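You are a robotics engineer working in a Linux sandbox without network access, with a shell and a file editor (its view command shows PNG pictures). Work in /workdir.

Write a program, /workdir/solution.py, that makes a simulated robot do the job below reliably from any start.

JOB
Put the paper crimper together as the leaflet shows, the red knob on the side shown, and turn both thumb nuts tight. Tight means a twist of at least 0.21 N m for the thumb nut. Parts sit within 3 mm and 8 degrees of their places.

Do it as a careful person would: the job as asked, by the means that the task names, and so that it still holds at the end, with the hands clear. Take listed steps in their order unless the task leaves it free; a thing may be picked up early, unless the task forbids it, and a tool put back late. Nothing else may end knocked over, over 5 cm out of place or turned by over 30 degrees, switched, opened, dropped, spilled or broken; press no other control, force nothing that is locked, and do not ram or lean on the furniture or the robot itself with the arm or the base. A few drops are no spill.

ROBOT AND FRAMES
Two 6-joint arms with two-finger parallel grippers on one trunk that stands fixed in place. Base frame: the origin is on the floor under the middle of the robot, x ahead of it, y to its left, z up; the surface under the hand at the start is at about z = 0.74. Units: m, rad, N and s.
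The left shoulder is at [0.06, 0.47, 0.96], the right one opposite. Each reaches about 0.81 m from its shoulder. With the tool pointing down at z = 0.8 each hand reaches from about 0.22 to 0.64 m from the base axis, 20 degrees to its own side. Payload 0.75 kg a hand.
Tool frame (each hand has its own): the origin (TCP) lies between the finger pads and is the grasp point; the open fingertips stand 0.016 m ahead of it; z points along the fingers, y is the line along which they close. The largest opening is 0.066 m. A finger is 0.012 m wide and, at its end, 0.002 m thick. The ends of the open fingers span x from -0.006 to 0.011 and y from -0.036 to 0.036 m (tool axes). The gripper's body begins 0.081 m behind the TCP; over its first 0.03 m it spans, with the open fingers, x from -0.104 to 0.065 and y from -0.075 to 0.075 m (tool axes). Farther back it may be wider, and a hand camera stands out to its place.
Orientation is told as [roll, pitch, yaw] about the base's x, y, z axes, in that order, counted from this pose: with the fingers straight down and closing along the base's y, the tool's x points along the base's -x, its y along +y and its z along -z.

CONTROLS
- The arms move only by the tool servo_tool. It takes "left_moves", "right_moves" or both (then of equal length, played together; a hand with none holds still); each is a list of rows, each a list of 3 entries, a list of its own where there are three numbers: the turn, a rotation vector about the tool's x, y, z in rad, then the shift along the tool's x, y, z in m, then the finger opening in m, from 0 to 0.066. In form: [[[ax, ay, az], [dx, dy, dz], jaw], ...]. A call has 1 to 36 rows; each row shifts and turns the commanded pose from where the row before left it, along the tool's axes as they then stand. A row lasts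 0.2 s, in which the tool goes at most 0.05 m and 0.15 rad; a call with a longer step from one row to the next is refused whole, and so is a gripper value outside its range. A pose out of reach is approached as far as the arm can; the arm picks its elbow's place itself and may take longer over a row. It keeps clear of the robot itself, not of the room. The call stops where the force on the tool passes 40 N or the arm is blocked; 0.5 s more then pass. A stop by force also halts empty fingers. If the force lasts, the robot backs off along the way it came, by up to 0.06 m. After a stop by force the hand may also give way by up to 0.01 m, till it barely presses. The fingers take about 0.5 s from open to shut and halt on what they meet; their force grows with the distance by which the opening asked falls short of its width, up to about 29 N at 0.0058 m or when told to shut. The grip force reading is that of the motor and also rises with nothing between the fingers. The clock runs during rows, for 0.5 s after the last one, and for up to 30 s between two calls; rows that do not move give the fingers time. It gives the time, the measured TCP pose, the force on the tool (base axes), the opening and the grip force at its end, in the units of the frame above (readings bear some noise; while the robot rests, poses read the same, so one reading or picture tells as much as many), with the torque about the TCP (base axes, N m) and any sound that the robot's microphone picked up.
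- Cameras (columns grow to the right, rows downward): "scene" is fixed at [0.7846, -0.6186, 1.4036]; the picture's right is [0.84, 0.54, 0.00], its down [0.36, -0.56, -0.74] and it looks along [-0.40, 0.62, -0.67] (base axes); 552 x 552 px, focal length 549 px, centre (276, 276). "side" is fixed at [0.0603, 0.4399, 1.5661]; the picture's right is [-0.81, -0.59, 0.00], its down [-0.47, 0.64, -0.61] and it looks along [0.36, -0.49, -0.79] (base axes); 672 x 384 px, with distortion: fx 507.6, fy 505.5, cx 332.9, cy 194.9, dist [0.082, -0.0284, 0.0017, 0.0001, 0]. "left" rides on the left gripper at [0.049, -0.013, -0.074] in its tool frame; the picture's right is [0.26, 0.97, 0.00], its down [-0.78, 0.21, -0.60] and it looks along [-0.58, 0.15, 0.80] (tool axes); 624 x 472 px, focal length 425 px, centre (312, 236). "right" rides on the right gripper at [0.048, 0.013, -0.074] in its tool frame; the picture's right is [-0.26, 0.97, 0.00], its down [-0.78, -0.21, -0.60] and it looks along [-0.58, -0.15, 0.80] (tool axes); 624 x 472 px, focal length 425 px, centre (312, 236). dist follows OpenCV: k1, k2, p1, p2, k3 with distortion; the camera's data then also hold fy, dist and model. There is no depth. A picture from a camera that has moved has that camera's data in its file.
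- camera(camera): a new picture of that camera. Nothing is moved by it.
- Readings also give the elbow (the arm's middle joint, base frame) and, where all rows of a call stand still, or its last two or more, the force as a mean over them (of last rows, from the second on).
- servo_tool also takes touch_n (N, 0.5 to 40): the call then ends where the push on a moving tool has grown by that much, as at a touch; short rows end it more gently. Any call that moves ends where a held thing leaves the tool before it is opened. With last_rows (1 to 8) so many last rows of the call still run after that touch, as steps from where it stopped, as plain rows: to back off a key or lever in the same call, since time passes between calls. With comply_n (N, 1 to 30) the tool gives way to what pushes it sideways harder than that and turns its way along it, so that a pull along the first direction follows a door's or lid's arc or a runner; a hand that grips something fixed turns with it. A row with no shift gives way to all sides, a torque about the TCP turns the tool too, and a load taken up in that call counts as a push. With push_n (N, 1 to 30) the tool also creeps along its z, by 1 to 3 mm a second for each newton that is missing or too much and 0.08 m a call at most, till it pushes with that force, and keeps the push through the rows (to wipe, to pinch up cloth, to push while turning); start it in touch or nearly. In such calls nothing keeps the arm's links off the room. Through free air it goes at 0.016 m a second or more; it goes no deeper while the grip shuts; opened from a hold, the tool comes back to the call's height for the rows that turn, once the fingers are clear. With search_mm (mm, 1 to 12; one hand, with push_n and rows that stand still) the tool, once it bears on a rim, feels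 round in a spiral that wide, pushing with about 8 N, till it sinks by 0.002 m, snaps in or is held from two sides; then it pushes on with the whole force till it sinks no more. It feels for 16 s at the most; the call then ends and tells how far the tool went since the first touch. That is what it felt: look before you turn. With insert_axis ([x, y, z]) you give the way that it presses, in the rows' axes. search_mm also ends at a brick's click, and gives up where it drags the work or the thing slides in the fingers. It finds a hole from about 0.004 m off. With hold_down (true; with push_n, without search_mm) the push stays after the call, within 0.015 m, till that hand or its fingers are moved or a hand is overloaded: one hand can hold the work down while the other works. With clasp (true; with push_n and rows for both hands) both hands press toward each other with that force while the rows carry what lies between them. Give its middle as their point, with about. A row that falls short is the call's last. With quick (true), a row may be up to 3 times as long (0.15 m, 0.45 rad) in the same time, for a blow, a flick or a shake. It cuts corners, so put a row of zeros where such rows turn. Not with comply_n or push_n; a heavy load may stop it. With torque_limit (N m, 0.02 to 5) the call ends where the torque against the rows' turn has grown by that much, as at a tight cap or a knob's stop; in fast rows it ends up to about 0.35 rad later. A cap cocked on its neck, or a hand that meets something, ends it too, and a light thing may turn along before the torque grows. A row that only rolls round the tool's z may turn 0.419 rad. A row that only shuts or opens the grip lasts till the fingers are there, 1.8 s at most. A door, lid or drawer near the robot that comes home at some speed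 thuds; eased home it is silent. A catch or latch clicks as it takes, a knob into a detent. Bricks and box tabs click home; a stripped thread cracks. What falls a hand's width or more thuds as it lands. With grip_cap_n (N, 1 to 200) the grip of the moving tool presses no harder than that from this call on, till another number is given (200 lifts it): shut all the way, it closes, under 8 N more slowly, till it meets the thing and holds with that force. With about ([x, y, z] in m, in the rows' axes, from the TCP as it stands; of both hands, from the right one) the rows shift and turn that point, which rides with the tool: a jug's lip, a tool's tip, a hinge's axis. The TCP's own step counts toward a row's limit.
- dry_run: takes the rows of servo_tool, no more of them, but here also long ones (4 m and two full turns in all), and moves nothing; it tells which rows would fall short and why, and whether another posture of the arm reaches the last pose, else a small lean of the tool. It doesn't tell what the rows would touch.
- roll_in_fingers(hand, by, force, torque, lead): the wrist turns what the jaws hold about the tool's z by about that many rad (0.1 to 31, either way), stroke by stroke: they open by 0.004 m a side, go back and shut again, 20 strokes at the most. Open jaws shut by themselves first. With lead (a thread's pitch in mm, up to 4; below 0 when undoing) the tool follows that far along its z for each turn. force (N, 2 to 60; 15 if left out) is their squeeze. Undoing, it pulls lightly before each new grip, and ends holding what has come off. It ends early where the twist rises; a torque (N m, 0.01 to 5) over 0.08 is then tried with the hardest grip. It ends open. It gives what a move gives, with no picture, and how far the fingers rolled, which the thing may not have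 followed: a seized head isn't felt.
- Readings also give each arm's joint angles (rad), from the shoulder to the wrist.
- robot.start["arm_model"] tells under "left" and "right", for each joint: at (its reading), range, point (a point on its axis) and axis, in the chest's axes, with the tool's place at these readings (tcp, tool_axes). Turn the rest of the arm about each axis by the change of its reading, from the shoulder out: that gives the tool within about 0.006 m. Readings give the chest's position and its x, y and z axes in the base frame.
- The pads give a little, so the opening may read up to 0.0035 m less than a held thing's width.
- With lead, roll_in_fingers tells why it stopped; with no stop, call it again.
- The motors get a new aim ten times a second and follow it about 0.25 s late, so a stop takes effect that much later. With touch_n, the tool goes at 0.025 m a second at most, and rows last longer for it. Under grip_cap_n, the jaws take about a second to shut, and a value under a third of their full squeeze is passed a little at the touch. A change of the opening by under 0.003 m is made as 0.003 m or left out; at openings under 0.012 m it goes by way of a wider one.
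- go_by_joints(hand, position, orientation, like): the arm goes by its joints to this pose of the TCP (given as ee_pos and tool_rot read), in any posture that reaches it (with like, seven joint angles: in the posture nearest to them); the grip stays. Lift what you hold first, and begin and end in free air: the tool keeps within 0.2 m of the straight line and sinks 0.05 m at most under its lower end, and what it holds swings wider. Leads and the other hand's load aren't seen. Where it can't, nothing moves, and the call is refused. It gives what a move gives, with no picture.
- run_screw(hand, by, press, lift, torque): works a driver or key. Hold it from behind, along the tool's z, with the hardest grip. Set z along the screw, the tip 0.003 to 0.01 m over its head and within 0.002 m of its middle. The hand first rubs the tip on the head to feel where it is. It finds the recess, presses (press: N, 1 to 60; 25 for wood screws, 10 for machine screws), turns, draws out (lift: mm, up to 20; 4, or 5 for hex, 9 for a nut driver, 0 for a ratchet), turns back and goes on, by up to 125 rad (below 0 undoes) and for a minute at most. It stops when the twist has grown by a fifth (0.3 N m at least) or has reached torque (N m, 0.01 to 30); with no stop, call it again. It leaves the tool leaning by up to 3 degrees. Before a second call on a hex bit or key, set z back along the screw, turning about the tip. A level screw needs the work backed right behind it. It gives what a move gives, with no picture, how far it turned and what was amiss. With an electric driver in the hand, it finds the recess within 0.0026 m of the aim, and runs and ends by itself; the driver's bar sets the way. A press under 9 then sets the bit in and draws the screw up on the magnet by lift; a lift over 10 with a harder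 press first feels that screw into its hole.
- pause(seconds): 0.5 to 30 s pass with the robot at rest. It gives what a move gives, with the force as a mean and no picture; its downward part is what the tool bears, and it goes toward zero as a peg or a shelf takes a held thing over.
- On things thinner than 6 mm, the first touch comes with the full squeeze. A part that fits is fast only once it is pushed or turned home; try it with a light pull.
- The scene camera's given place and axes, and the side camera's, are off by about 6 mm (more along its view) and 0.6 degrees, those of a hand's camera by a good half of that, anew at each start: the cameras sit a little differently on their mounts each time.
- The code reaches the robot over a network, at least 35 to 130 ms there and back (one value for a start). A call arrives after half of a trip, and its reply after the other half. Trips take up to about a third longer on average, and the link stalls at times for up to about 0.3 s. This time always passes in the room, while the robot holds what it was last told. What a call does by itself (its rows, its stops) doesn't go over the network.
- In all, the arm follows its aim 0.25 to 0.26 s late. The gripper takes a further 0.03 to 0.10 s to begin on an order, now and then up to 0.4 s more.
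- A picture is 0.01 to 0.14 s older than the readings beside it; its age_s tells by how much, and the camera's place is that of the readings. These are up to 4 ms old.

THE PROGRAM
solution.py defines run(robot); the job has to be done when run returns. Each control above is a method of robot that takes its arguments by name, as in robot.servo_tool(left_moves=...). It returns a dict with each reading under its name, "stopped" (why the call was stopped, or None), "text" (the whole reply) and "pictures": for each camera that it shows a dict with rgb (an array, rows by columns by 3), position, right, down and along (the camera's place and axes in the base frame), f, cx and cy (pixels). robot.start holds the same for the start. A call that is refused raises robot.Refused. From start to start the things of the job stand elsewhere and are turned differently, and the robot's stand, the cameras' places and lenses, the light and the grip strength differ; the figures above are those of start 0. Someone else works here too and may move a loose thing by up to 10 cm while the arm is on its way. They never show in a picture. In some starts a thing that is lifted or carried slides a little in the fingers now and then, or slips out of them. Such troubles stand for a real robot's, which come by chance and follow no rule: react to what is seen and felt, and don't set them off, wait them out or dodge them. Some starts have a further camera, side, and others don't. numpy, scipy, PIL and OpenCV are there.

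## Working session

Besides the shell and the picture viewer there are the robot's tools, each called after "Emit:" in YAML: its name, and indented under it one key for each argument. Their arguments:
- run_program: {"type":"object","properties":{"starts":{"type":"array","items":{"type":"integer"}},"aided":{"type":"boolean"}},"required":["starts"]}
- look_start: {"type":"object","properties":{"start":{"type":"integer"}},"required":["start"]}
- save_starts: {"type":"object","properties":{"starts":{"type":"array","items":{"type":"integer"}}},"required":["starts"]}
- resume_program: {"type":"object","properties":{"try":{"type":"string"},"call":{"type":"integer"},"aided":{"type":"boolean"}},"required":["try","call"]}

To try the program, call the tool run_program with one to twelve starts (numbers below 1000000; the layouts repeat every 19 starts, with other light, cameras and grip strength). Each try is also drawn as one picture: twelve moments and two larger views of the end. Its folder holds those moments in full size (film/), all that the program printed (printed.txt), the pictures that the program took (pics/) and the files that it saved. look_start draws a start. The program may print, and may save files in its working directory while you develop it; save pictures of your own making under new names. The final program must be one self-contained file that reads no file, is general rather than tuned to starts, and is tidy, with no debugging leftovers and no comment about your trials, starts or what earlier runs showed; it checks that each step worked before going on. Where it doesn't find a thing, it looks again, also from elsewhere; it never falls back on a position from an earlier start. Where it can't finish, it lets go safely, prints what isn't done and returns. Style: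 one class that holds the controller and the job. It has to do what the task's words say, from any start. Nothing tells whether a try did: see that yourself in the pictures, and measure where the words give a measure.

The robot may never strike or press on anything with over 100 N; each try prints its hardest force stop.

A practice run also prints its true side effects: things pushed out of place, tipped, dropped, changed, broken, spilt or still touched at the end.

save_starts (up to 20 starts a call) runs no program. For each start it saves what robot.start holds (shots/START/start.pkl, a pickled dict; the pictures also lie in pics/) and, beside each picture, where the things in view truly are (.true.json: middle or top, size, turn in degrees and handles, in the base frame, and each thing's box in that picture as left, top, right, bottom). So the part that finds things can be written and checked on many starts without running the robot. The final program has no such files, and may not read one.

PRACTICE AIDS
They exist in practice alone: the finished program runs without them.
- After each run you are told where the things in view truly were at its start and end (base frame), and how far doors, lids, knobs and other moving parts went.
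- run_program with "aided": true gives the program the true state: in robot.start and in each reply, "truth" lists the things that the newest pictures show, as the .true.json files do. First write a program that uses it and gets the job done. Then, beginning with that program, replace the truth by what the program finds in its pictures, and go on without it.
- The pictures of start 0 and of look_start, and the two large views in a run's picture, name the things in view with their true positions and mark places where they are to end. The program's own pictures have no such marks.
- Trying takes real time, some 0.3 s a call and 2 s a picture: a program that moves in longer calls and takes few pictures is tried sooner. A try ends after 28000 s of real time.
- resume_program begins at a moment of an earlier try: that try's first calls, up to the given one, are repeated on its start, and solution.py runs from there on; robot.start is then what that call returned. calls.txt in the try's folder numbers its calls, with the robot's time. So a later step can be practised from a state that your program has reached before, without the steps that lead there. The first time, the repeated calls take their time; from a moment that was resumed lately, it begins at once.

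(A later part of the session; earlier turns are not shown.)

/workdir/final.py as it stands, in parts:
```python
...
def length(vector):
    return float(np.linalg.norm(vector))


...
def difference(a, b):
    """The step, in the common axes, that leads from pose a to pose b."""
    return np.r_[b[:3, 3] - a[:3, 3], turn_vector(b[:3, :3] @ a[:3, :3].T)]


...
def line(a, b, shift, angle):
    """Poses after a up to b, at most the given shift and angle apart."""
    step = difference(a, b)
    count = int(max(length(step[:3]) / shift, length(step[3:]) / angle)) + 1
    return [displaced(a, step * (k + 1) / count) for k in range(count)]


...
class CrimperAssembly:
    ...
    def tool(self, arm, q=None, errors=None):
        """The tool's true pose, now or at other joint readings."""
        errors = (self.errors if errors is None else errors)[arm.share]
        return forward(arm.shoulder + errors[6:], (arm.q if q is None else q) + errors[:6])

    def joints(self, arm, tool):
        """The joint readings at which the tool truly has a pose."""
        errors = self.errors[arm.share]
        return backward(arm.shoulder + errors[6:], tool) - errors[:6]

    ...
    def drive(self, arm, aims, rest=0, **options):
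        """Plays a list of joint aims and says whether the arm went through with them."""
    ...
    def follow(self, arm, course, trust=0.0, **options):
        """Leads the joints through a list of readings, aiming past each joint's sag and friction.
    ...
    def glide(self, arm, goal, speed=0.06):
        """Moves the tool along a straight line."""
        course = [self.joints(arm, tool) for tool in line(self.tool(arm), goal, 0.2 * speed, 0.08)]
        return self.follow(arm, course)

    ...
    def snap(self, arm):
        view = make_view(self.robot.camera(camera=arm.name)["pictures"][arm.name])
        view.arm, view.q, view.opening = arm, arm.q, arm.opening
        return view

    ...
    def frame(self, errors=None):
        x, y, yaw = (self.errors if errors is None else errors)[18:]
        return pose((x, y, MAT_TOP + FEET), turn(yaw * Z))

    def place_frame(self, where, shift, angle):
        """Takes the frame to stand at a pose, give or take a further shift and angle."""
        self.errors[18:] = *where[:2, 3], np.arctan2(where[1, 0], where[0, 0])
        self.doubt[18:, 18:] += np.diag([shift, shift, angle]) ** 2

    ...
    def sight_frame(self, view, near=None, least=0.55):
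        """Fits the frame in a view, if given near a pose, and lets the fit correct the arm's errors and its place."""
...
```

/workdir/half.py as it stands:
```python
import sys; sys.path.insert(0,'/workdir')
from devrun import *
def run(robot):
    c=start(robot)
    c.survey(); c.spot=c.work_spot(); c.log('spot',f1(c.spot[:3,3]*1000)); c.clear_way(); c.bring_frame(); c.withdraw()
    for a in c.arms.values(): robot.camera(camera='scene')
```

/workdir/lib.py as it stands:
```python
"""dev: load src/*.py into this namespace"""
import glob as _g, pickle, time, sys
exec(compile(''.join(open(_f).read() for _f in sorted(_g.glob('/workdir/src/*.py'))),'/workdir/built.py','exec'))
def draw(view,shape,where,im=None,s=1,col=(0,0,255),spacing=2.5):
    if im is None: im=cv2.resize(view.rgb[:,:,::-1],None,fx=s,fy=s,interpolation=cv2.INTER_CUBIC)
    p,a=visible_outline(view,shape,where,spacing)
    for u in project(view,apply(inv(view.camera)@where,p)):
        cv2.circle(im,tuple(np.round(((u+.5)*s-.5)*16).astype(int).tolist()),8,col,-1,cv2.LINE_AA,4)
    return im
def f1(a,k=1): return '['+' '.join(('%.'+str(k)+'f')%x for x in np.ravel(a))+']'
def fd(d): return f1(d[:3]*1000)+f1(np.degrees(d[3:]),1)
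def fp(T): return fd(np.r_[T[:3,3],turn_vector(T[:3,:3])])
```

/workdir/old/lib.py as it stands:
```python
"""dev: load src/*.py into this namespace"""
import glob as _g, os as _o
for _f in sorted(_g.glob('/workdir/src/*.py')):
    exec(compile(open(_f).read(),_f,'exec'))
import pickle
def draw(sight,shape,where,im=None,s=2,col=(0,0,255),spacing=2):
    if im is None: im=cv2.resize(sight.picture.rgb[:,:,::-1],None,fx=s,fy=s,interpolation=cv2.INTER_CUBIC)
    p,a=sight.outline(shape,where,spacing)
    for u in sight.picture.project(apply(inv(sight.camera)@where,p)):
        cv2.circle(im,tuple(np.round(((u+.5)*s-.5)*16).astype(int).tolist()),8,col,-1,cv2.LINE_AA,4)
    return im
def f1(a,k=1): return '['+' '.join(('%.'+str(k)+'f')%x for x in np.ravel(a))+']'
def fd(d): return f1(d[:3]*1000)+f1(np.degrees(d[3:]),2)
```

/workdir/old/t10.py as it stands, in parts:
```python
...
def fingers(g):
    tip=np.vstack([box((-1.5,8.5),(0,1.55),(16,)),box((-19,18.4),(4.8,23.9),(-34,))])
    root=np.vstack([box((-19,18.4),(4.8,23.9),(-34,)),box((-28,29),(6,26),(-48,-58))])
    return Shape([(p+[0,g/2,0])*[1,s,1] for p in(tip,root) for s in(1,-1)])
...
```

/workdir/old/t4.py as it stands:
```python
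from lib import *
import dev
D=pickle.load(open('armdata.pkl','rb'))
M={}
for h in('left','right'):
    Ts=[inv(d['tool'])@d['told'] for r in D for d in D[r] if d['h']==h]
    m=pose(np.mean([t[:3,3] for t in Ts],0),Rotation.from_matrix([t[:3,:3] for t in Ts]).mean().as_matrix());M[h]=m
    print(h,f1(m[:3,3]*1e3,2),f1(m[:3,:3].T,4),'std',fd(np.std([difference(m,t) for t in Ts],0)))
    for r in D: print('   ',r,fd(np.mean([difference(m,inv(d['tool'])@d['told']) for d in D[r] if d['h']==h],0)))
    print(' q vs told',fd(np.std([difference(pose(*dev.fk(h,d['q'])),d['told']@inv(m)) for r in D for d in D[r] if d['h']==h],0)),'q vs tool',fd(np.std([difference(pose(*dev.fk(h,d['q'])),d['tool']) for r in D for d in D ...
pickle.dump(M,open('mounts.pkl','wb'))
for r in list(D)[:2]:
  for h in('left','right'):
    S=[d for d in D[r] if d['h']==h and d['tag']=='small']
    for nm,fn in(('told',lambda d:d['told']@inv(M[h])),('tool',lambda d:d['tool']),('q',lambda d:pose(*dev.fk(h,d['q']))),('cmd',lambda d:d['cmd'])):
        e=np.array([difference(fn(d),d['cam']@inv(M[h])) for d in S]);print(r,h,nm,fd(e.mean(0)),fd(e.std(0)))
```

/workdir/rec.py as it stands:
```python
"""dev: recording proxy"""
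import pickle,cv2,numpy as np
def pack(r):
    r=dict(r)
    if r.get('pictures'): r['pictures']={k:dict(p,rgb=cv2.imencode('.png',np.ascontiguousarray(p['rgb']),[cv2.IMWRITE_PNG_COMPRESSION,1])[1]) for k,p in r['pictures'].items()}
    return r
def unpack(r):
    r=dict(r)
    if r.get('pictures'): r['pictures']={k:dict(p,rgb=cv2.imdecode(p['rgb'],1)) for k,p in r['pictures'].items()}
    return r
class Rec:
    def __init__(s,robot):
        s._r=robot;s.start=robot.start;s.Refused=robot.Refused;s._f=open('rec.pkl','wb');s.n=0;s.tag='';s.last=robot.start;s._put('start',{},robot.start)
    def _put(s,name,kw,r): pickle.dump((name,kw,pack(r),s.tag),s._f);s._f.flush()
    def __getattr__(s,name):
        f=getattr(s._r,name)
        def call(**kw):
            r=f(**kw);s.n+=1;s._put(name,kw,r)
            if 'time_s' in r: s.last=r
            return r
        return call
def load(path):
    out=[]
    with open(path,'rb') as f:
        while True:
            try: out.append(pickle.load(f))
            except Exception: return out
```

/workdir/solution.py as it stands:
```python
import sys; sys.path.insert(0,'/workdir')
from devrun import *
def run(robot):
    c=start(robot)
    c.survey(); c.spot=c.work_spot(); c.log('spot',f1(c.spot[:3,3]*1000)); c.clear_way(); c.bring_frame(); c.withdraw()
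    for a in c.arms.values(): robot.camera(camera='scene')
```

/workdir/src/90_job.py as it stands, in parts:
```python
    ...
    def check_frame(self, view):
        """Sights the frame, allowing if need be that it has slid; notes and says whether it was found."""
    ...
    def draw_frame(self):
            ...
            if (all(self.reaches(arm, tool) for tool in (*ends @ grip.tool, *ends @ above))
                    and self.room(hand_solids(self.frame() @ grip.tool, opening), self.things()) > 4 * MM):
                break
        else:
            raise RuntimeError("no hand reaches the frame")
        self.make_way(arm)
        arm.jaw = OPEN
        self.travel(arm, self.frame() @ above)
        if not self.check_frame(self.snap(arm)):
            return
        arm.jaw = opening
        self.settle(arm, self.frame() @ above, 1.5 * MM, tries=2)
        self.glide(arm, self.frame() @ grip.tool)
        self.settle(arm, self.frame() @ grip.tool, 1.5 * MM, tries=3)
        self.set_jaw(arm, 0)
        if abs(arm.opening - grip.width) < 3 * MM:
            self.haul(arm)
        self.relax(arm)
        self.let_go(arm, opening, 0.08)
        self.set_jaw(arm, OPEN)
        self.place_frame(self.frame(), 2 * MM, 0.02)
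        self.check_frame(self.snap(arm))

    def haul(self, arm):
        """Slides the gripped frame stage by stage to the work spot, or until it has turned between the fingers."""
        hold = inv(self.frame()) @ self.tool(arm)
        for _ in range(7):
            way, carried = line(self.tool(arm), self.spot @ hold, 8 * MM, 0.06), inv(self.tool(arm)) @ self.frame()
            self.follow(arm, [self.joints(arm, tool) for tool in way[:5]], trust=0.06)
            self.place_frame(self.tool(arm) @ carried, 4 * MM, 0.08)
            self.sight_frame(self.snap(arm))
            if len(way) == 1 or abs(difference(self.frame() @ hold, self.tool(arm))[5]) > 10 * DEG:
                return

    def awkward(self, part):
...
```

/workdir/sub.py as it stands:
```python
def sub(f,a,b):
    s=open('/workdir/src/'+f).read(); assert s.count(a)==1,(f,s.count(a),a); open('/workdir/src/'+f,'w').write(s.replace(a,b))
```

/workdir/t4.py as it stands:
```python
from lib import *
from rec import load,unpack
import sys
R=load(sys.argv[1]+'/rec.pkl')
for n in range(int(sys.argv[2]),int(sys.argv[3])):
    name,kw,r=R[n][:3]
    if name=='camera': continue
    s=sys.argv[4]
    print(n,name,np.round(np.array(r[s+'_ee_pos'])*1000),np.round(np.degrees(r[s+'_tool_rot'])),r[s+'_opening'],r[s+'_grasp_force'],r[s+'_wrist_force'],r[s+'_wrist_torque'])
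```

Emit:
run_program:
  starts: [104,31,23,36,29,33,98]

```text
start 104: the program ran to its end; ended at 236 s after 146 calls; force stops 0; side effects: none; picture: runs/045_start104/film.png
truly, at the start (base frame, m): roller with red knob middle [0.432, -0.336, 0.767], turned 87.0 degrees; plain roller middle [0.554, -0.285, 0.777], turned -90.0 degrees; brass spacer block middle [0.262, -0.244, 0.75], turned 153.0 degrees; nylon pressure block middle [0.269, 0.033, 0.75], turned -158.0 degrees; brass spacer block middle [0.478, -0.159, 0.758], turned -116.0 degrees; nylon pressure block middle [0.351, -0.088, 0.757], turned 80.0 degrees; crimper bridge middle [0.55, 0.235, 0.761], turned -90.0 degrees; feed plate middle [0.455, 0.285, 0.762], turned -90.0 degrees; thumb nut middle [0.356, 0.333, 0.756], turned -47.0 degrees; thumb nut middle [0.495, -0.312, 0.756], turned -174.0 degrees; crimper frame middle [0.468, -0.025, 0.808], turned -90.0 degrees; crimper project board middle [0.45, -0.025, 0.759], turned -90.0 degrees
truly, at the end (base frame, m): roller with red knob middle [0.432, -0.336, 0.767], turned 87.0 degrees; plain roller middle [0.554, -0.285, 0.777], turned -90.0 degrees; brass spacer block middle [0.31, -0.108, 0.758], turned -90.0 degrees; nylon pressure block middle [0.315, 0.028, 0.757], turned 120.0 degrees; brass spacer block middle [0.312, 0.088, 0.758], turned 45.0 degrees; nylon pressure block middle [0.308, -0.047, 0.757], turned 60.0 degrees; crimper bridge middle [0.55, 0.235, 0.761], turned -90.0 degrees; feed plate middle [0.455, 0.285, 0.762], turned -90.0 degrees; thumb nut middle [0.356, 0.333, 0.756], turned -47.0 degrees; thumb nut middle [0.495, -0.312, 0.756], turned -174.0 degrees

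start 31: the program ran to its end; ended at 210 s after 141 calls; force stops 0; side effects: none; picture: runs/045_start31/film.png
truly, at the start (base frame, m): roller with red knob middle [0.536, -0.297, 0.767], turned -2.0 degrees; plain roller middle [0.554, -0.185, 0.777], turned -90.0 degrees; brass spacer block middle [0.352, 0.044, 0.758], turned -38.0 degrees; nylon pressure block middle [0.393, 0.314, 0.757], turned 134.0 degrees; brass spacer block middle [0.312, -0.059, 0.758], turned 119.0 degrees; nylon pressure block middle [0.37, 0.13, 0.757], turned -2.0 degrees; crimper bridge middle [0.55, 0.335, 0.761], turned -90.0 degrees; feed plate middle [0.455, 0.385, 0.762], turned -90.0 degrees; thumb nut middle [0.297, 0.344, 0.756], turned 138.0 degrees; thumb nut middle [0.331, -0.242, 0.756], turned 29.0 degrees; crimper frame middle [0.468, 0.075, 0.808], turned -90.0 degrees; crimper project board middle [0.45, 0.075, 0.759], turned -90.0 degrees
truly, at the end (base frame, m): roller with red knob middle [0.536, -0.299, 0.767], turned -3.0 degrees; plain roller middle [0.554, -0.185, 0.777], turned -90.0 degrees; brass spacer block middle [0.322, 0.132, 0.758], turned -46.0 degrees; nylon pressure block middle [0.393, 0.314, 0.757], turned 134.0 degrees; brass spacer block middle [0.377, -0.183, 0.758], turned 134.0 degrees; nylon pressure block middle [0.439, -0.183, 0.757], turned 30.0 degrees; crimper bridge middle [0.55, 0.335, 0.761], turned -90.0 degrees; feed plate middle [0.455, 0.385, 0.762], turned -90.0 degrees; thumb nut middle [0.297, 0.344, 0.756], turned 138.0 degrees; thumb nut middle [0.331, -0.242, 0.756], turned 29.0 degrees

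start 23: the program ran to its end; ended at 248 s after 156 calls; force stops 0; side effects: none; picture: runs/045_start23/film.png
truly, at the start (base frame, m): roller with red knob middle [0.469, -0.2, 0.777], turned -90.0 degrees; plain roller middle [0.554, -0.185, 0.777], turned -90.0 degrees; brass spacer block middle [0.268, -0.132, 0.751], turned -32.0 degrees; nylon pressure block middle [0.267, 0.078, 0.75], turned -52.0 degrees; brass spacer block middle [0.332, -0.009, 0.758], turned -3.0 degrees; nylon pressure block middle [0.333, 0.223, 0.757], turned 93.0 degrees; crimper bridge middle [0.55, 0.335, 0.761], turned -90.0 degrees; feed plate middle [0.455, 0.385, 0.762], turned -90.0 degrees; thumb nut middle [0.335, 0.401, 0.756], turned 71.0 degrees; thumb nut middle [0.39, -0.286, 0.756], turned -94.0 degrees; crimper frame middle [0.468, 0.075, 0.808], turned -90.0 degrees; crimper project board middle [0.45, 0.075, 0.759], turned -90.0 degrees
truly, at the end (base frame, m): roller with red knob middle [0.469, -0.2, 0.777], turned -90.0 degrees; plain roller middle [0.554, -0.185, 0.777], turned -90.0 degrees; brass spacer block middle [0.37, -0.177, 0.758], turned 46.0 degrees; nylon pressure block middle [0.322, -0.119, 0.757], turned 60.0 degrees; brass spacer block middle [0.317, 0.137, 0.758], turned 45.0 degrees; nylon pressure block middle [0.333, 0.223, 0.757], turned 93.0 degrees; crimper bridge middle [0.55, 0.335, 0.761], turned -90.0 degrees; feed plate middle [0.455, 0.385, 0.762], turned -90.0 degrees; thumb nut middle [0.335, 0.401, 0.756], turned 71.0 degrees; thumb nut middle [0.39, -0.286, 0.756], turned -94.0 degrees

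start 36: the program ran to its end; ended at 194 s after 119 calls; force stops 0; side effects: none; picture: runs/045_start36/film.png
truly, at the start (base frame, m): roller with red knob middle [0.519, -0.2, 0.777], turned -90.0 degrees; plain roller middle [0.604, -0.185, 0.777], turned -90.0 degrees; brass spacer block middle [0.314, -0.053, 0.751], turned 111.0 degrees; nylon pressure block middle [0.311, 0.054, 0.751], turned 78.0 degrees; brass spacer block middle [0.425, 0.027, 0.758], turned 58.0 degrees; nylon pressure block middle [0.432, 0.269, 0.757], turned -54.0 degrees; crimper bridge middle [0.6, 0.335, 0.761], turned -90.0 degrees; feed plate middle [0.505, 0.385, 0.762], turned -90.0 degrees; thumb nut middle [0.381, 0.405, 0.756], turned -107.0 degrees; thumb nut middle [0.403, -0.26, 0.756], turned 20.0 degrees; crimper frame middle [0.518, 0.075, 0.808], turned -90.0 degrees; crimper project board middle [0.5, 0.075, 0.759], turned -90.0 degrees
truly, at the end (base frame, m): roller with red knob middle [0.519, -0.2, 0.777], turned -90.0 degrees; plain roller middle [0.604, -0.185, 0.777], turned -90.0 degrees; brass spacer block middle [0.459, -0.249, 0.758], turned 180.0 degrees; nylon pressure block middle [0.384, -0.189, 0.757], turned 180.0 degrees; brass spacer block middle [0.413, 0.181, 0.758], turned 45.0 degrees; nylon pressure block middle [0.432, 0.269, 0.757], turned -54.0 degrees; crimper bridge middle [0.6, 0.335, 0.761], turned -90.0 degrees; feed plate middle [0.505, 0.385, 0.762], turned -90.0 degrees; thumb nut middle [0.381, 0.405, 0.756], turned -107.0 degrees; thumb nut middle [0.403, -0.26, 0.756], turned 19.0 degrees

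start 29: the program ran to its end; ended at 201 s after 124 calls; force stops 0; side effects: none; picture: runs/045_start29/film.png
truly, at the start (base frame, m): roller with red knob middle [0.569, -0.3, 0.777], turned -90.0 degrees; plain roller middle [0.654, -0.285, 0.777], turned -90.0 degrees; brass spacer block middle [0.411, -0.143, 0.758], turned 61.0 degrees; nylon pressure block middle [0.437, -0.099, 0.757], turned -22.0 degrees; brass spacer block middle [0.393, -0.296, 0.758], turned -180.0 degrees; nylon pressure block middle [0.429, -0.026, 0.757], turned 72.0 degrees; crimper bridge middle [0.65, 0.235, 0.761], turned -90.0 degrees; feed plate middle [0.555, 0.285, 0.762], turned -90.0 degrees; thumb nut middle [0.406, 0.336, 0.756], turned 68.0 degrees; thumb nut middle [0.418, -0.383, 0.756], turned -51.0 degrees; crimper frame middle [0.568, -0.025, 0.808], turned -90.0 degrees; crimper project board middle [0.55, -0.025, 0.759], turned -90.0 degrees
truly, at the end (base frame, m): roller with red knob middle [0.569, -0.3, 0.777], turned -90.0 degrees; plain roller middle [0.654, -0.285, 0.777], turned -90.0 degrees; brass spacer block middle [0.487, 0.177, 0.758], turned -120.0 degrees; nylon pressure block middle [0.472, -0.198, 0.757], turned -61.0 degrees; brass spacer block middle [0.393, -0.296, 0.758], turned -180.0 degrees; nylon pressure block middle [0.443, 0.133, 0.757], turned 45.0 degrees; crimper bridge middle [0.65, 0.235, 0.761], turned -90.0 degrees; feed plate middle [0.555, 0.285, 0.762], turned -90.0 degrees; thumb nut middle [0.406, 0.336, 0.756], turned 68.0 degrees; thumb nut middle [0.418, -0.383, 0.756], turned -51.0 degrees

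start 33: the program ran to its end; ended at 150 s after 89 calls; force stops 0; side effects: none; picture: runs/045_start33/film.png
truly, at the start (base frame, m): roller with red knob middle [0.519, -0.25, 0.777], turned -90.0 degrees; plain roller middle [0.604, -0.235, 0.777], turned -90.0 degrees; brass spacer block middle [0.362, 0.069, 0.758], turned -134.0 degrees; nylon pressure block middle [0.461, 0.257, 0.757], turned 144.0 degrees; brass spacer block middle [0.333, -0.231, 0.758], turned 36.0 degrees; nylon pressure block middle [0.411, 0.035, 0.757], turned -45.0 degrees; crimper bridge middle [0.6, 0.285, 0.761], turned -90.0 degrees; feed plate middle [0.505, 0.335, 0.762], turned -90.0 degrees; thumb nut middle [0.351, 0.334, 0.756], turned 69.0 degrees; thumb nut middle [0.43, -0.303, 0.756], turned -95.0 degrees; crimper frame middle [0.517, 0.025, 0.808], turned -90.0 degrees; crimper project board middle [0.5, 0.025, 0.759], turned -90.0 degrees
truly, at the end (base frame, m): roller with red knob middle [0.519, -0.25, 0.777], turned -90.0 degrees; plain roller middle [0.604, -0.235, 0.777], turned -90.0 degrees; brass spacer block middle [0.406, 0.136, 0.758], turned -135.0 degrees; nylon pressure block middle [0.461, 0.257, 0.757], turned 144.0 degrees; brass spacer block middle [0.333, -0.231, 0.758], turned 36.0 degrees; nylon pressure block middle [0.449, -0.198, 0.757], turned -61.0 degrees; crimper bridge middle [0.6, 0.285, 0.761], turned -90.0 degrees; feed plate middle [0.505, 0.335, 0.762], turned -90.0 degrees; thumb nut middle [0.351, 0.334, 0.756], turned 69.0 degrees; thumb nut middle [0.43, -0.303, 0.756], turned -95.0 degrees

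start 98: the program ran to its end; ended at 142 s after 88 calls; force stops 0; side effects: none; picture: runs/045_start98/film.png
truly, at the start (base frame, m): roller with red knob middle [0.469, -0.2, 0.777], turned -90.0 degrees; plain roller middle [0.554, -0.185, 0.777], turned -90.0 degrees; brass spacer block middle [0.291, 0.18, 0.758], turned -27.0 degrees; nylon pressure block middle [0.321, 0.231, 0.757], turned -64.0 degrees; brass spacer block middle [0.305, -0.019, 0.758], turned 119.0 degrees; nylon pressure block middle [0.287, 0.092, 0.757], turned -24.0 degrees; crimper bridge middle [0.55, 0.335, 0.761], turned -90.0 degrees; feed plate middle [0.455, 0.385, 0.762], turned -90.0 degrees; thumb nut middle [0.343, 0.441, 0.756], turned -95.0 degrees; thumb nut middle [0.324, -0.31, 0.756], turned -17.0 degrees; crimper frame middle [0.468, 0.075, 0.808], turned -90.0 degrees; crimper project board middle [0.45, 0.075, 0.759], turned -90.0 degrees
truly, at the end (base frame, m): roller with red knob middle [0.469, -0.2, 0.777], turned -90.0 degrees; plain roller middle [0.554, -0.185, 0.777], turned -90.0 degrees; brass spacer block middle [0.291, 0.18, 0.758], turned -27.0 degrees; nylon pressure block middle [0.321, 0.231, 0.757], turned -64.0 degrees; brass spacer block middle [0.311, -0.118, 0.758], turned 150.0 degrees; nylon pressure block middle [0.372, -0.163, 0.757], turned -45.0 degrees; crimper bridge middle [0.55, 0.335, 0.761], turned -90.0 degrees; feed plate middle [0.455, 0.385, 0.762], turned -90.0 degrees; thumb nut middle [0.343, 0.441, 0.756], turned -96.0 degrees; thumb nut middle [0.324, -0.31, 0.756], turned -17.0 degrees
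```

```bash
cd /workdir && for d in runs/045_*; do echo $d; grep ' spot ' $d/log.txt; grep -A24 '>draw_frame' $d/log.txt | awk '/set_jaw . 0 /{p=1} p{print} /haul/{p=0}' | cut -c1-110; grep 'draw_frame ->' $d/log.txt; done 2>/dev/null | head -150
```

```text
runs/045_start104
  26    39 spot [435.0 -15.0 749.9]
 115   202  set_jaw r 0 -> True 11.9
 117   203   sight_frame  -> m0.82 n626 [5.8 -1.9 -0.4][-0.0 0.0 -5.4] 
 119   205   sight_frame  -> m0.56 n456 [2.1 0.5 0.4][0.0 -0.0 -1.5] 
 121   206   sight_frame  -> m0.83 n409 [6.9 -3.2 -0.5][-0.1 0.0 -6.3] 
 121   206  haul r -> None jaw 15.0 grip 22 frame [451.1 -21.8 -13.4]
 133   224  set_jaw l 0 -> True 11.9
 135   225   sight_frame  -> m0.76 n415 [-0.7 -0.6 0.1][0.1 0.0 -0.1] 
 137   226   sight_frame  -> m0.77 n412 [0.2 -0.0 0.1][0.0 0.0 0.1] 
 137   226  haul l -> None jaw 11.9 grip 22 frame [437.2 -13.2 0.5]
 126   211 draw_frame -> None [450.2 -21.3 -13.5]
 142   231 draw_frame -> None [437.6 -13.1 0.5]
runs/045_start23
  26    41 spot [420.0 0.0 749.9]
 124   210  set_jaw l 0 -> True 12.0
 126   212   sight_frame  -> m0.80 n616 [1.4 -0.1 -0.5][0.1 0.1 1.6] 
 128   214   sight_frame  -> m0.69 n648 [3.1 0.7 1.1][-0.0 -0.0 2.6] 
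 130   216   sight_frame  -> m0.80 n419 [1.6 0.8 -0.7][0.0 0.0 1.4] 
 132   217   sight_frame  -> m0.80 n429 [-0.1 -0.1 -0.1][0.0 0.0 -0.2] 
 132   217  haul l -> None jaw 12.9 grip 23 frame [430.9 4.7 5.9]
 143   235  set_jaw r 0 -> True 12.0
 145   236   sight_frame  -> m0.89 n429 [-0.5 0.1 -0.1][-0.1 0.0 -0.0] 
 147   238   sight_frame  -> m0.89 n434 [0.6 -0.2 0.3][-0.0 -0.0 -0.4] 
 147   238  haul r -> None jaw 12.0 grip 23 frame [424.2 -2.9 -1.3]
 137   223 draw_frame -> None [431.6 5.1 5.2]
 152   243 draw_frame -> None [424.2 -2.9 -1.5]
runs/045_start29
  26    38 spot [445.0 -15.0 749.9]
 105   183  set_jaw r 0 -> True 11.9
 107   184   sight_frame  -> m0.76 n536 [0.5 0.0 -0.1][-0.1 -0.0 -0.8] 
 109   186   sight_frame  -> m0.82 n544 [0.6 -0.1 -0.2][-0.1 -0.0 -0.3] 
 111   188   sight_frame  -> m0.82 n547 [0.5 -0.1 0.1][-0.0 -0.0 -0.2] 
 113   190   sight_frame  -> m0.80 n579 [0.5 0.1 0.2][-0.0 -0.0 -0.6] 
 115   191   sight_frame  -> m0.81 n574 [-0.0 -0.1 0.0][-0.0 -0.0 0.0] 
 115   191  haul r -> None jaw 11.9 grip 34 frame [447.2 -15.7 -2.5]
 120   196 draw_frame -> None [447.0 -15.6 -2.7]
runs/045_start31
  26    39 spot [415.0 5.0 749.9]
 120   191  set_jaw l 0 -> True 52.0
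 122   193   sight_frame  -> m0.82 n1136 [-1.1 0.7 -0.0][-0.1 0.0 -0.1] 
 124   195   sight_frame  -> m0.84 n1136 [0.3 -0.3 0.1][-0.0 -0.1 0.3] 
 126   197   sight_frame  -> m0.83 n1134 [0.8 0.6 0.0][0.0 0.1 0.3] 
 128   198   sight_frame  -> m0.83 n1133 [-0.2 -0.2 -0.1][0.0 0.0 -0.1] 
 130   199   sight_frame  -> m0.84 n1135 [-0.2 0.3 -0.1][0.0 -0.0 -0.1] 
 132   200   sight_frame  -> m0.84 n1136 [0.5 1.4 0.2][-0.0 -0.0 0.3] 
 132   200  haul l -> None jaw 52.0 grip 22 frame [410.0 0.1 0.6]
 137   205 draw_frame -> None [408.1 -2.3 0.6]
runs/045_start33
  26    39 spot [435.0 -15.0 749.9]
  70   131  set_jaw l 0 -> True 11.8
  72   133   sight_frame  -> m0.65 n434 [1.4 0.0 0.3][0.0 -0.0 1.9] 
  74   135   sight_frame  -> m0.80 n474 [1.7 1.1 -0.2][0.1 0.0 2.1] 
  76   137   sight_frame  -> m0.81 n470 [0.8 0.7 0.1][-0.0 -0.0 0.4] 
  78   138   sight_frame  -> m0.82 n475 [0.4 -0.0 0.0][0.0 0.0 -0.3] 
  80   139   sight_frame  -> m0.80 n428 [-0.7 -0.1 0.1][0.0 -0.0 -0.9] 
  80   139  haul l -> None jaw 12.2 grip 32 frame [436.7 -14.0 3.4]
  85   144 draw_frame -> None [436.2 -13.8 2.6]
runs/045_start36
  26    40 spot [435.0 -15.0 749.9]
  82   152  set_jaw l 0 -> True 11.8
  84   153   sight_frame  -> m0.83 n602 [1.1 0.1 -0.6][0.0 0.0 2.0] 
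  86   155   sight_frame  -> m0.82 n649 [4.0 0.9 -0.3][-0.0 0.0 3.6] 
  88   157   sight_frame  -> m0.80 n416 [4.5 1.6 -0.1][0.0 0.0 3.7] 
  90   159   sight_frame  -> m0.80 n422 [0.7 0.1 -0.1][0.0 0.0 0.0] 
  92   161   sight_frame  -> m0.77 n464 [7.6 1.6 -0.4][0.0 0.0 4.0] 
  92   161  haul l -> None jaw 14.6 grip 22 frame [443.4 -14.9 12.8]
 106   180  set_jaw r 0 -> True 11.8
 108   182   sight_frame  -> m0.74 n385 [-4.2 1.5 -0.5][-0.1 0.1 4.2] 
 110   183   sight_frame  -> m0.79 n377 [1.5 -0.7 0.1][-0.0 0.0 -1.4] 
 110   183  haul r -> None jaw 12.4 grip 22 frame [434.8 -16.5 2.7]
  97   166 draw_frame -> None [442.9 -15.5 12.9]
 115   188 draw_frame -> None [434.2 -16.4 1.8]
runs/045_start98
  26    40 spot [415.0 5.0 749.9]
  65   120  set_jaw l 0 -> True 11.8
  67   122   sight_frame  -> m0.75 n608 [0.0 -0.6 -1.0][0.1 0.1 0.9] 
  69   124   sight_frame  -> m0.73 n623 [1.5 0.8 -0.0][0.0 0.0 0.6] 
  71   126   sight_frame  -> m0.74 n614 [-0.5 -0.7 0.4][-0.0 -0.0 -0.4] 
  73   127   sight_frame  -> m0.74 n616 [-0.3 -0.2 -0.1][0.0 0.0 0.1] 
  75   129   sight_frame  -> m0.75 n615 [0.0 -0.0 0.1][0.0 0.0 -0.0] 
  77   130   sight_frame  -> m0.77 n618 [1.1 2.1 -0.1][0.0 0.0 -0.3] 
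  79   132   sight_frame  -> m0.71 n604 [-0.6 -0.6 -0.0][-0.1 -0.0 -0.6] 
  79   132  haul l -> None jaw 11.9 grip 30 frame [396.3 -10.8 -2.0]
  84   137 draw_frame -> None [396.4 -10.9 -1.8]
```

```bash
cd /workdir && ./py t4.py runs/045_start98 64 81 left; ./py t4.py runs/045_start31 119 134 left; grep -A8 '>draw_frame' runs/045_start98/log.txt | cut -c1-110;  ./py t4.py runs/045_start36 81 94 left
```

```text
64 servo_tool [473. 133. 814.] [ 1. -0.  1.] 0.0321 0.0 [2.4, -1.5, 2.9] [0.1, 0.17, 0.0]
65 servo_tool [473. 134. 813.] [1. 0. 0.] 0.0118 30.0 [1.9, -1.5, 9.9] [0.21, 0.12, -0.01]
66 servo_tool [459. 121. 813.] [ 2. -1.  2.] 0.0119 29.5 [16.2, -2.4, -1.9] [0.01, 0.24, 0.21]
68 servo_tool [424.  87. 813.] [ 1. -0.  1.] 0.012 30.5 [10.4, -4.2, -1.2] [0.15, 0.2, 0.24]
70 servo_tool [415.  77. 814.] [ 2. -0.  1.] 0.0119 29.8 [-3.3, 20.6, 3.7] [-0.36, 0.0, 0.2]
72 servo_tool [414.  76. 814.] [ 2. -1.  1.] 0.0119 29.9 [16.2, 10.6, 13.8] [0.01, 0.33, 0.21]
74 servo_tool [414.  76. 814.] [ 2. -1.  1.] 0.0119 29.6 [16.0, 16.3, 14.1] [0.43, -0.16, 0.2]
76 servo_tool [387.  49. 813.] [-1.  1. -1.] 0.012 30.2 [7.6, 4.2, 10.2] [0.69, -0.02, 0.15]
78 servo_tool [387.  51. 813.] [ 0.  1. -2.] 0.0119 29.8 [-2.8, -10.5, 10.0] [-0.24, -0.01, -0.05]
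80 servo_tool [387.  51. 813.] [ 0.  1. -2.] 0.0118 30.2 [-1.1, 2.3, -5.7] [0.15, 0.15, 0.02]
119 servo_tool [485. 129. 811.] [  0.   0. -93.] 0.066 0.0 [-0.6, -0.9, 2.5] [0.13, 0.12, 0.01]
120 servo_tool [485. 130. 810.] [  0.   0. -93.] 0.052 22.1 [-1.6, 1.0, 4.5] [-0.14, 0.17, -0.01]
121 servo_tool [468. 114. 810.] [  1.   1. -92.] 0.052 21.9 [15.2, -3.1, -2.3] [0.25, 0.31, 0.07]
123 servo_tool [445.  91. 811.] [  1.   1. -93.] 0.052 21.9 [13.4, -4.2, -4.4] [-0.1, 0.25, 0.11]
125 servo_tool [418.  65. 811.] [  0.   0. -94.] 0.052 22.2 [-6.3, 16.1, 2.1] [-0.21, -0.18, 0.2]
127 servo_tool [417.  64. 811.] [  0.   1. -93.] 0.052 21.8 [-3.2, 18.3, 4.3] [-0.1, -0.22, -0.04]
129 servo_tool [415.  60. 810.] [  1.   1. -93.] 0.052 22.2 [6.6, 12.4, 6.4] [0.33, 0.16, 0.09]
131 servo_tool [405.  50. 811.] [  0.  -1. -93.] 0.052 22.1 [12.5, -5.5, -2.7] [0.25, -0.34, 0.29]
133 servo_tool [402.  48. 810.] [  0.  -1. -93.] 0.052 22.3 [7.9, -10.6, 2.0] [0.33, 0.29, 0.04]
  59   108 >draw_frame
  60   113  travel r [240 -420 1000] -> True [0.8 -0.3 -0.0][-0.2 0.0 0.3]
  62   117  travel l [473 131 890] -> True [-0.8 -0.4 -1.3][-0.2 -0.0 -0.0]
  63   117  sight_frame  -> m0.81 n482 [-0.4 0.3 -0.7][0.1 0.0 0.0] 
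  63   117  settle l [473 131 890] 0.0015 -> True [-1.2 -0.3 -1.9][-0.1 0.0 -0.0]
  64   120  glide l [473 131 810] -> True [-0.1 1.0 -2.1][-0.1 0.2 -0.2]
  64   120  settle l [473 131 810] 0.0015 -> True [-0.1 1.0 -2.1][-0.1 0.2 -0.2]
  65   120  set_jaw l 0 -> True 11.8
  67   122   sight_frame  -> m0.75 n608 [0.0 -0.6 -1.0][0.1 0.1 0.9] 
81 servo_tool [522. 133. 811.] [ 2. -6.  0.] 0.0319 0.1 [2.2, -2.6, 1.6] [0.15, 0.19, -0.01]
82 servo_tool [522. 132. 810.] [ 2. -5.  0.] 0.0118 21.9 [-8.4, 5.1, 2.5] [-0.04, -0.21, 0.03]
83 servo_tool [505. 119. 810.] [ 3. -6.  2.] 0.0121 21.7 [13.5, -2.7, -5.0] [0.17, 0.04, 0.22]
85 servo_tool [479.  97. 810.] [ 3. -6.  2.] 0.013 22.5 [13.8, -4.1, -5.6] [0.09, 0.09, 0.32]
87 servo_tool [446.  69. 810.] [ 2. -6.  0.] 0.0139 22.2 [7.3, -0.9, -7.4] [0.03, -0.3, 0.24]
89 servo_tool [434.  56. 809.] [ 2. -6.  1.] 0.0139 22.1 [-0.8, 17.5, 1.6] [-0.04, -0.02, 0.26]
91 servo_tool [414.  39. 808.] [ 1. -5. -0.] 0.0146 22.2 [1.4, 7.3, 1.7] [0.48, -0.11, 0.23]
93 servo_tool [413.  38. 808.] [ 1. -5.  0.] 0.0143 22.3 [-1.8, 3.9, -3.7] [-0.01, -0.21, 0.14]
```

```bash
cd /workdir && cat > e.py <<'E'
from sub import sub
sub('90_job.py','''        """Slides the gripped frame stage by stage to the work spot, or until it has turned between the fingers."""
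        hold = inv(self.frame()) @ self.tool(arm)
        for _ in range(7):
            way, carried = line(self.tool(arm), self.spot @ hold, 8 * MM, 0.06), inv(self.tool(arm)) @ self.frame()
            self.follow(arm, [self.joints(arm, tool) for tool in way[:5]], trust=0.06)
            self.place_frame(self.tool(arm) @ carried, 4 * MM, 0.08)
            self.sight_frame(self.snap(arm))
            if len(way) == 1 or abs(difference(self.frame() @ hold, self.tool(arm))[5]) > 10 * DEG:
                return
''','''        """Slides the gripped tower to its place at the work spot, aiming past it by as much as friction holds back.

        The frame may turn between the fingers, which a later haul by its other tower undoes.
        """
        hold = inv(self.frame()) @ self.tool(arm)
        self.glide(arm, self.spot @ hold, speed=0.04)
        for _ in range(3):
            if length(difference(self.tool(arm), self.spot @ hold)[:2]) > 7 * MM:
                goal = arm.aim + 0.7 * (self.joints(arm, self.spot @ hold) - arm.q)
                self.drive(arm, np.linspace(arm.aim, goal, 5)[1:])
        self.place_frame(self.tool(arm) @ inv(hold), 7 * MM, 0.12)
''')
sub('90_job.py','''        self.place_frame(self.frame(), 2 * MM, 0.02)
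        self.check_frame(self.snap(arm))

    def haul''','''        self.check_frame(self.snap(arm))

    def haul''')
E
./py e.py; ./build; cp half.py solution.py
```

```text
1555 lines
```

Emit:
run_program:
  starts: [104,31,98,36,115,124,120]

```text
start 104: the program ran to its end; ended at 196 s after 120 calls; force stops 0; side effects: none; picture: runs/046_start104/film.png
truly, at the start (base frame, m): roller with red knob middle [0.432, -0.336, 0.767], turned 87.0 degrees; plain roller middle [0.554, -0.285, 0.777], turned -90.0 degrees; brass spacer block middle [0.262, -0.244, 0.75], turned 153.0 degrees; nylon pressure block middle [0.269, 0.033, 0.75], turned -158.0 degrees; brass spacer block middle [0.478, -0.159, 0.758], turned -116.0 degrees; nylon pressure block middle [0.351, -0.088, 0.757], turned 80.0 degrees; crimper bridge middle [0.55, 0.235, 0.761], turned -90.0 degrees; feed plate middle [0.455, 0.285, 0.762], turned -90.0 degrees; thumb nut middle [0.356, 0.333, 0.756], turned -47.0 degrees; thumb nut middle [0.495, -0.312, 0.756], turned -174.0 degrees; crimper frame middle [0.468, -0.025, 0.808], turned -90.0 degrees; crimper project board middle [0.45, -0.025, 0.759], turned -90.0 degrees
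truly, at the end (base frame, m): roller with red knob middle [0.432, -0.336, 0.767], turned 87.0 degrees; plain roller middle [0.554, -0.285, 0.777], turned -90.0 degrees; brass spacer block middle [0.262, -0.244, 0.75], turned 153.0 degrees; nylon pressure block middle [0.316, 0.027, 0.757], turned 120.0 degrees; brass spacer block middle [0.311, 0.088, 0.758], turned -120.0 degrees; nylon pressure block middle [0.311, -0.046, 0.757], turned 60.0 degrees; crimper bridge middle [0.55, 0.235, 0.761], turned -90.0 degrees; feed plate middle [0.455, 0.285, 0.762], turned -90.0 degrees; thumb nut middle [0.356, 0.333, 0.756], turned -47.0 degrees; thumb nut middle [0.495, -0.312, 0.756], turned -174.0 degrees

start 31: the program ran to its end; ended at 191 s after 117 calls; force stops 0; side effects: none; picture: runs/046_start31/film.png
truly, at the start (base frame, m): roller with red knob middle [0.536, -0.297, 0.767], turned -2.0 degrees; plain roller middle [0.554, -0.185, 0.777], turned -90.0 degrees; brass spacer block middle [0.352, 0.044, 0.758], turned -38.0 degrees; nylon pressure block middle [0.393, 0.314, 0.757], turned 134.0 degrees; brass spacer block middle [0.312, -0.059, 0.758], turned 119.0 degrees; nylon pressure block middle [0.37, 0.13, 0.757], turned -2.0 degrees; crimper bridge middle [0.55, 0.335, 0.761], turned -90.0 degrees; feed plate middle [0.455, 0.385, 0.762], turned -90.0 degrees; thumb nut middle [0.297, 0.344, 0.756], turned 138.0 degrees; thumb nut middle [0.331, -0.242, 0.756], turned 29.0 degrees; crimper frame middle [0.468, 0.075, 0.808], turned -90.0 degrees; crimper project board middle [0.45, 0.075, 0.759], turned -90.0 degrees
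truly, at the end (base frame, m): roller with red knob middle [0.536, -0.298, 0.767], turned -3.0 degrees; plain roller middle [0.554, -0.185, 0.777], turned -90.0 degrees; brass spacer block middle [0.319, 0.131, 0.758], turned -34.0 degrees; nylon pressure block middle [0.393, 0.314, 0.757], turned 134.0 degrees; brass spacer block middle [0.379, -0.181, 0.758], turned 135.0 degrees; nylon pressure block middle [0.438, -0.183, 0.757], turned 44.0 degrees; crimper bridge middle [0.55, 0.335, 0.761], turned -90.0 degrees; feed plate middle [0.455, 0.385, 0.762], turned -90.0 degrees; thumb nut middle [0.297, 0.344, 0.756], turned 138.0 degrees; thumb nut middle [0.331, -0.242, 0.756], turned 29.0 degrees

start 98: the program ran to its end; ended at 154 s after 90 calls; force stops 0; side effects: none; picture: runs/046_start98/film.png
truly, at the start (base frame, m): roller with red knob middle [0.469, -0.2, 0.777], turned -90.0 degrees; plain roller middle [0.554, -0.185, 0.777], turned -90.0 degrees; brass spacer block middle [0.291, 0.18, 0.758], turned -27.0 degrees; nylon pressure block middle [0.321, 0.231, 0.757], turned -64.0 degrees; brass spacer block middle [0.305, -0.019, 0.758], turned 119.0 degrees; nylon pressure block middle [0.287, 0.092, 0.757], turned -24.0 degrees; crimper bridge middle [0.55, 0.335, 0.761], turned -90.0 degrees; feed plate middle [0.455, 0.385, 0.762], turned -90.0 degrees; thumb nut middle [0.343, 0.441, 0.756], turned -95.0 degrees; thumb nut middle [0.324, -0.31, 0.756], turned -17.0 degrees; crimper frame middle [0.468, 0.075, 0.808], turned -90.0 degrees; crimper project board middle [0.45, 0.075, 0.759], turned -90.0 degrees
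truly, at the end (base frame, m): roller with red knob middle [0.469, -0.2, 0.777], turned -90.0 degrees; plain roller middle [0.554, -0.185, 0.777], turned -90.0 degrees; brass spacer block middle [0.291, 0.18, 0.758], turned -27.0 degrees; nylon pressure block middle [0.321, 0.231, 0.757], turned -64.0 degrees; brass spacer block middle [0.309, -0.119, 0.758], turned 151.0 degrees; nylon pressure block middle [0.372, -0.165, 0.757], turned -45.0 degrees; crimper bridge middle [0.55, 0.335, 0.761], turned -90.0 degrees; feed plate middle [0.455, 0.385, 0.762], turned -90.0 degrees; thumb nut middle [0.343, 0.441, 0.756], turned -96.0 degrees; thumb nut middle [0.324, -0.31, 0.756], turned -17.0 degrees

start 36: the program ran to its end; ended at 191 s after 110 calls; force stops 0; side effects: none; picture: runs/046_start36/film.png
truly, at the start (base frame, m): roller with red knob middle [0.519, -0.2, 0.777], turned -90.0 degrees; plain roller middle [0.604, -0.185, 0.777], turned -90.0 degrees; brass spacer block middle [0.314, -0.053, 0.751], turned 111.0 degrees; nylon pressure block middle [0.311, 0.054, 0.751], turned 78.0 degrees; brass spacer block middle [0.425, 0.027, 0.758], turned 58.0 degrees; nylon pressure block middle [0.432, 0.269, 0.757], turned -54.0 degrees; crimper bridge middle [0.6, 0.335, 0.761], turned -90.0 degrees; feed plate middle [0.505, 0.385, 0.762], turned -90.0 degrees; thumb nut middle [0.381, 0.405, 0.756], turned -107.0 degrees; thumb nut middle [0.403, -0.26, 0.756], turned 20.0 degrees; crimper frame middle [0.518, 0.075, 0.808], turned -90.0 degrees; crimper project board middle [0.5, 0.075, 0.759], turned -90.0 degrees
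truly, at the end (base frame, m): roller with red knob middle [0.519, -0.2, 0.777], turned -90.0 degrees; plain roller middle [0.604, -0.185, 0.777], turned -90.0 degrees; brass spacer block middle [0.46, -0.249, 0.758], turned 180.0 degrees; nylon pressure block middle [0.384, -0.191, 0.757], turned 165.0 degrees; brass spacer block middle [0.414, 0.181, 0.758], turned 45.0 degrees; nylon pressure block middle [0.432, 0.269, 0.757], turned -54.0 degrees; crimper bridge middle [0.6, 0.335, 0.761], turned -90.0 degrees; feed plate middle [0.505, 0.385, 0.762], turned -90.0 degrees; thumb nut middle [0.381, 0.405, 0.756], turned -107.0 degrees; thumb nut middle [0.403, -0.26, 0.756], turned 19.0 degrees

start 115: the program ran to its end; ended at 181 s after 99 calls; force stops 0; side effects: none; picture: runs/046_start115/film.png
truly, at the start (base frame, m): roller with red knob middle [0.473, -0.321, 0.767], turned 153.0 degrees; plain roller middle [0.654, -0.285, 0.777], turned -90.0 degrees; brass spacer block middle [0.387, -0.065, 0.758], turned -99.0 degrees; nylon pressure block middle [0.4, -0.11, 0.757], turned -36.0 degrees; brass spacer block middle [0.557, -0.132, 0.758], turned 15.0 degrees; nylon pressure block middle [0.495, 0.215, 0.757], turned -131.0 degrees; crimper bridge middle [0.65, 0.235, 0.761], turned -90.0 degrees; feed plate middle [0.555, 0.285, 0.762], turned -90.0 degrees; thumb nut middle [0.398, 0.347, 0.756], turned -178.0 degrees; thumb nut middle [0.459, -0.414, 0.756], turned -117.0 degrees; crimper frame middle [0.568, -0.025, 0.808], turned -90.0 degrees; crimper project board middle [0.55, -0.025, 0.759], turned -90.0 degrees
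truly, at the end (base frame, m): roller with red knob middle [0.473, -0.32, 0.767], turned 152.0 degrees; plain roller middle [0.654, -0.285, 0.777], turned -90.0 degrees; brass spacer block middle [0.441, 0.131, 0.758], turned 135.0 degrees; nylon pressure block middle [0.485, -0.199, 0.757], turned -61.0 degrees; brass spacer block middle [0.514, -0.245, 0.758], turned -150.0 degrees; nylon pressure block middle [0.495, 0.215, 0.757], turned -131.0 degrees; crimper bridge middle [0.65, 0.235, 0.761], turned -90.0 degrees; feed plate middle [0.555, 0.285, 0.762], turned -90.0 degrees; thumb nut middle [0.398, 0.347, 0.756], turned -178.0 degrees; thumb nut middle [0.459, -0.414, 0.756], turned -117.0 degrees

start 124: the program ran to its end; ended at 204 s after 129 calls; force stops 0; side effects: none; picture: runs/046_start124/film.png
truly, at the start (base frame, m): roller with red knob middle [0.569, -0.3, 0.777], turned -90.0 degrees; plain roller middle [0.654, -0.285, 0.777], turned -90.0 degrees; brass spacer block middle [0.411, -0.143, 0.758], turned 61.0 degrees; nylon pressure block middle [0.437, -0.099, 0.757], turned -22.0 degrees; brass spacer block middle [0.393, -0.296, 0.758], turned -180.0 degrees; nylon pressure block middle [0.429, -0.026, 0.757], turned 72.0 degrees; crimper bridge middle [0.65, 0.235, 0.761], turned -90.0 degrees; feed plate middle [0.555, 0.285, 0.762], turned -90.0 degrees; thumb nut middle [0.406, 0.336, 0.756], turned 68.0 degrees; thumb nut middle [0.418, -0.383, 0.756], turned -51.0 degrees; crimper frame middle [0.568, -0.025, 0.808], turned -90.0 degrees; crimper project board middle [0.55, -0.025, 0.759], turned -90.0 degrees
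truly, at the end (base frame, m): roller with red knob middle [0.569, -0.3, 0.777], turned -90.0 degrees; plain roller middle [0.654, -0.285, 0.777], turned -90.0 degrees; brass spacer block middle [0.444, 0.193, 0.758], turned -120.0 degrees; nylon pressure block middle [0.472, -0.198, 0.757], turned -61.0 degrees; brass spacer block middle [0.393, -0.296, 0.758], turned -180.0 degrees; nylon pressure block middle [0.446, 0.132, 0.757], turned 45.0 degrees; crimper bridge middle [0.65, 0.235, 0.761], turned -90.0 degrees; feed plate middle [0.555, 0.285, 0.762], turned -90.0 degrees; thumb nut middle [0.406, 0.336, 0.756], turned 68.0 degrees; thumb nut middle [0.418, -0.383, 0.756], turned -51.0 degrees

start 120: the program ran to its end; ended at 142 s after 80 calls; force stops 0; side effects: none; picture: runs/046_start120/film.png
truly, at the start (base frame, m): roller with red knob middle [0.519, -0.3, 0.777], turned -90.0 degrees; plain roller middle [0.604, -0.285, 0.777], turned -90.0 degrees; brass spacer block middle [0.332, -0.039, 0.758], turned -100.0 degrees; nylon pressure block middle [0.334, -0.118, 0.757], turned 180.0 degrees; brass spacer block middle [0.363, -0.282, 0.758], turned -43.0 degrees; nylon pressure block middle [0.349, 0.13, 0.757], turned -60.0 degrees; crimper bridge middle [0.6, 0.235, 0.761], turned -90.0 degrees; feed plate middle [0.505, 0.285, 0.762], turned -90.0 degrees; thumb nut middle [0.353, 0.347, 0.756], turned -125.0 degrees; thumb nut middle [0.385, -0.382, 0.756], turned -8.0 degrees; crimper frame middle [0.518, -0.025, 0.808], turned -90.0 degrees; crimper project board middle [0.5, -0.025, 0.759], turned -90.0 degrees
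truly, at the end (base frame, m): roller with red knob middle [0.519, -0.3, 0.777], turned -90.0 degrees; plain roller middle [0.604, -0.285, 0.777], turned -90.0 degrees; brass spacer block middle [0.447, 0.13, 0.758], turned -46.0 degrees; nylon pressure block middle [0.444, -0.198, 0.757], turned 120.0 degrees; brass spacer block middle [0.363, -0.282, 0.758], turned -43.0 degrees; nylon pressure block middle [0.349, 0.13, 0.757], turned -60.0 degrees; crimper bridge middle [0.6, 0.235, 0.761], turned -90.0 degrees; feed plate middle [0.505, 0.285, 0.762], turned -90.0 degrees; thumb nut middle [0.353, 0.347, 0.756], turned -125.0 degrees; thumb nut middle [0.385, -0.382, 0.756], turned -8.0 degrees
```

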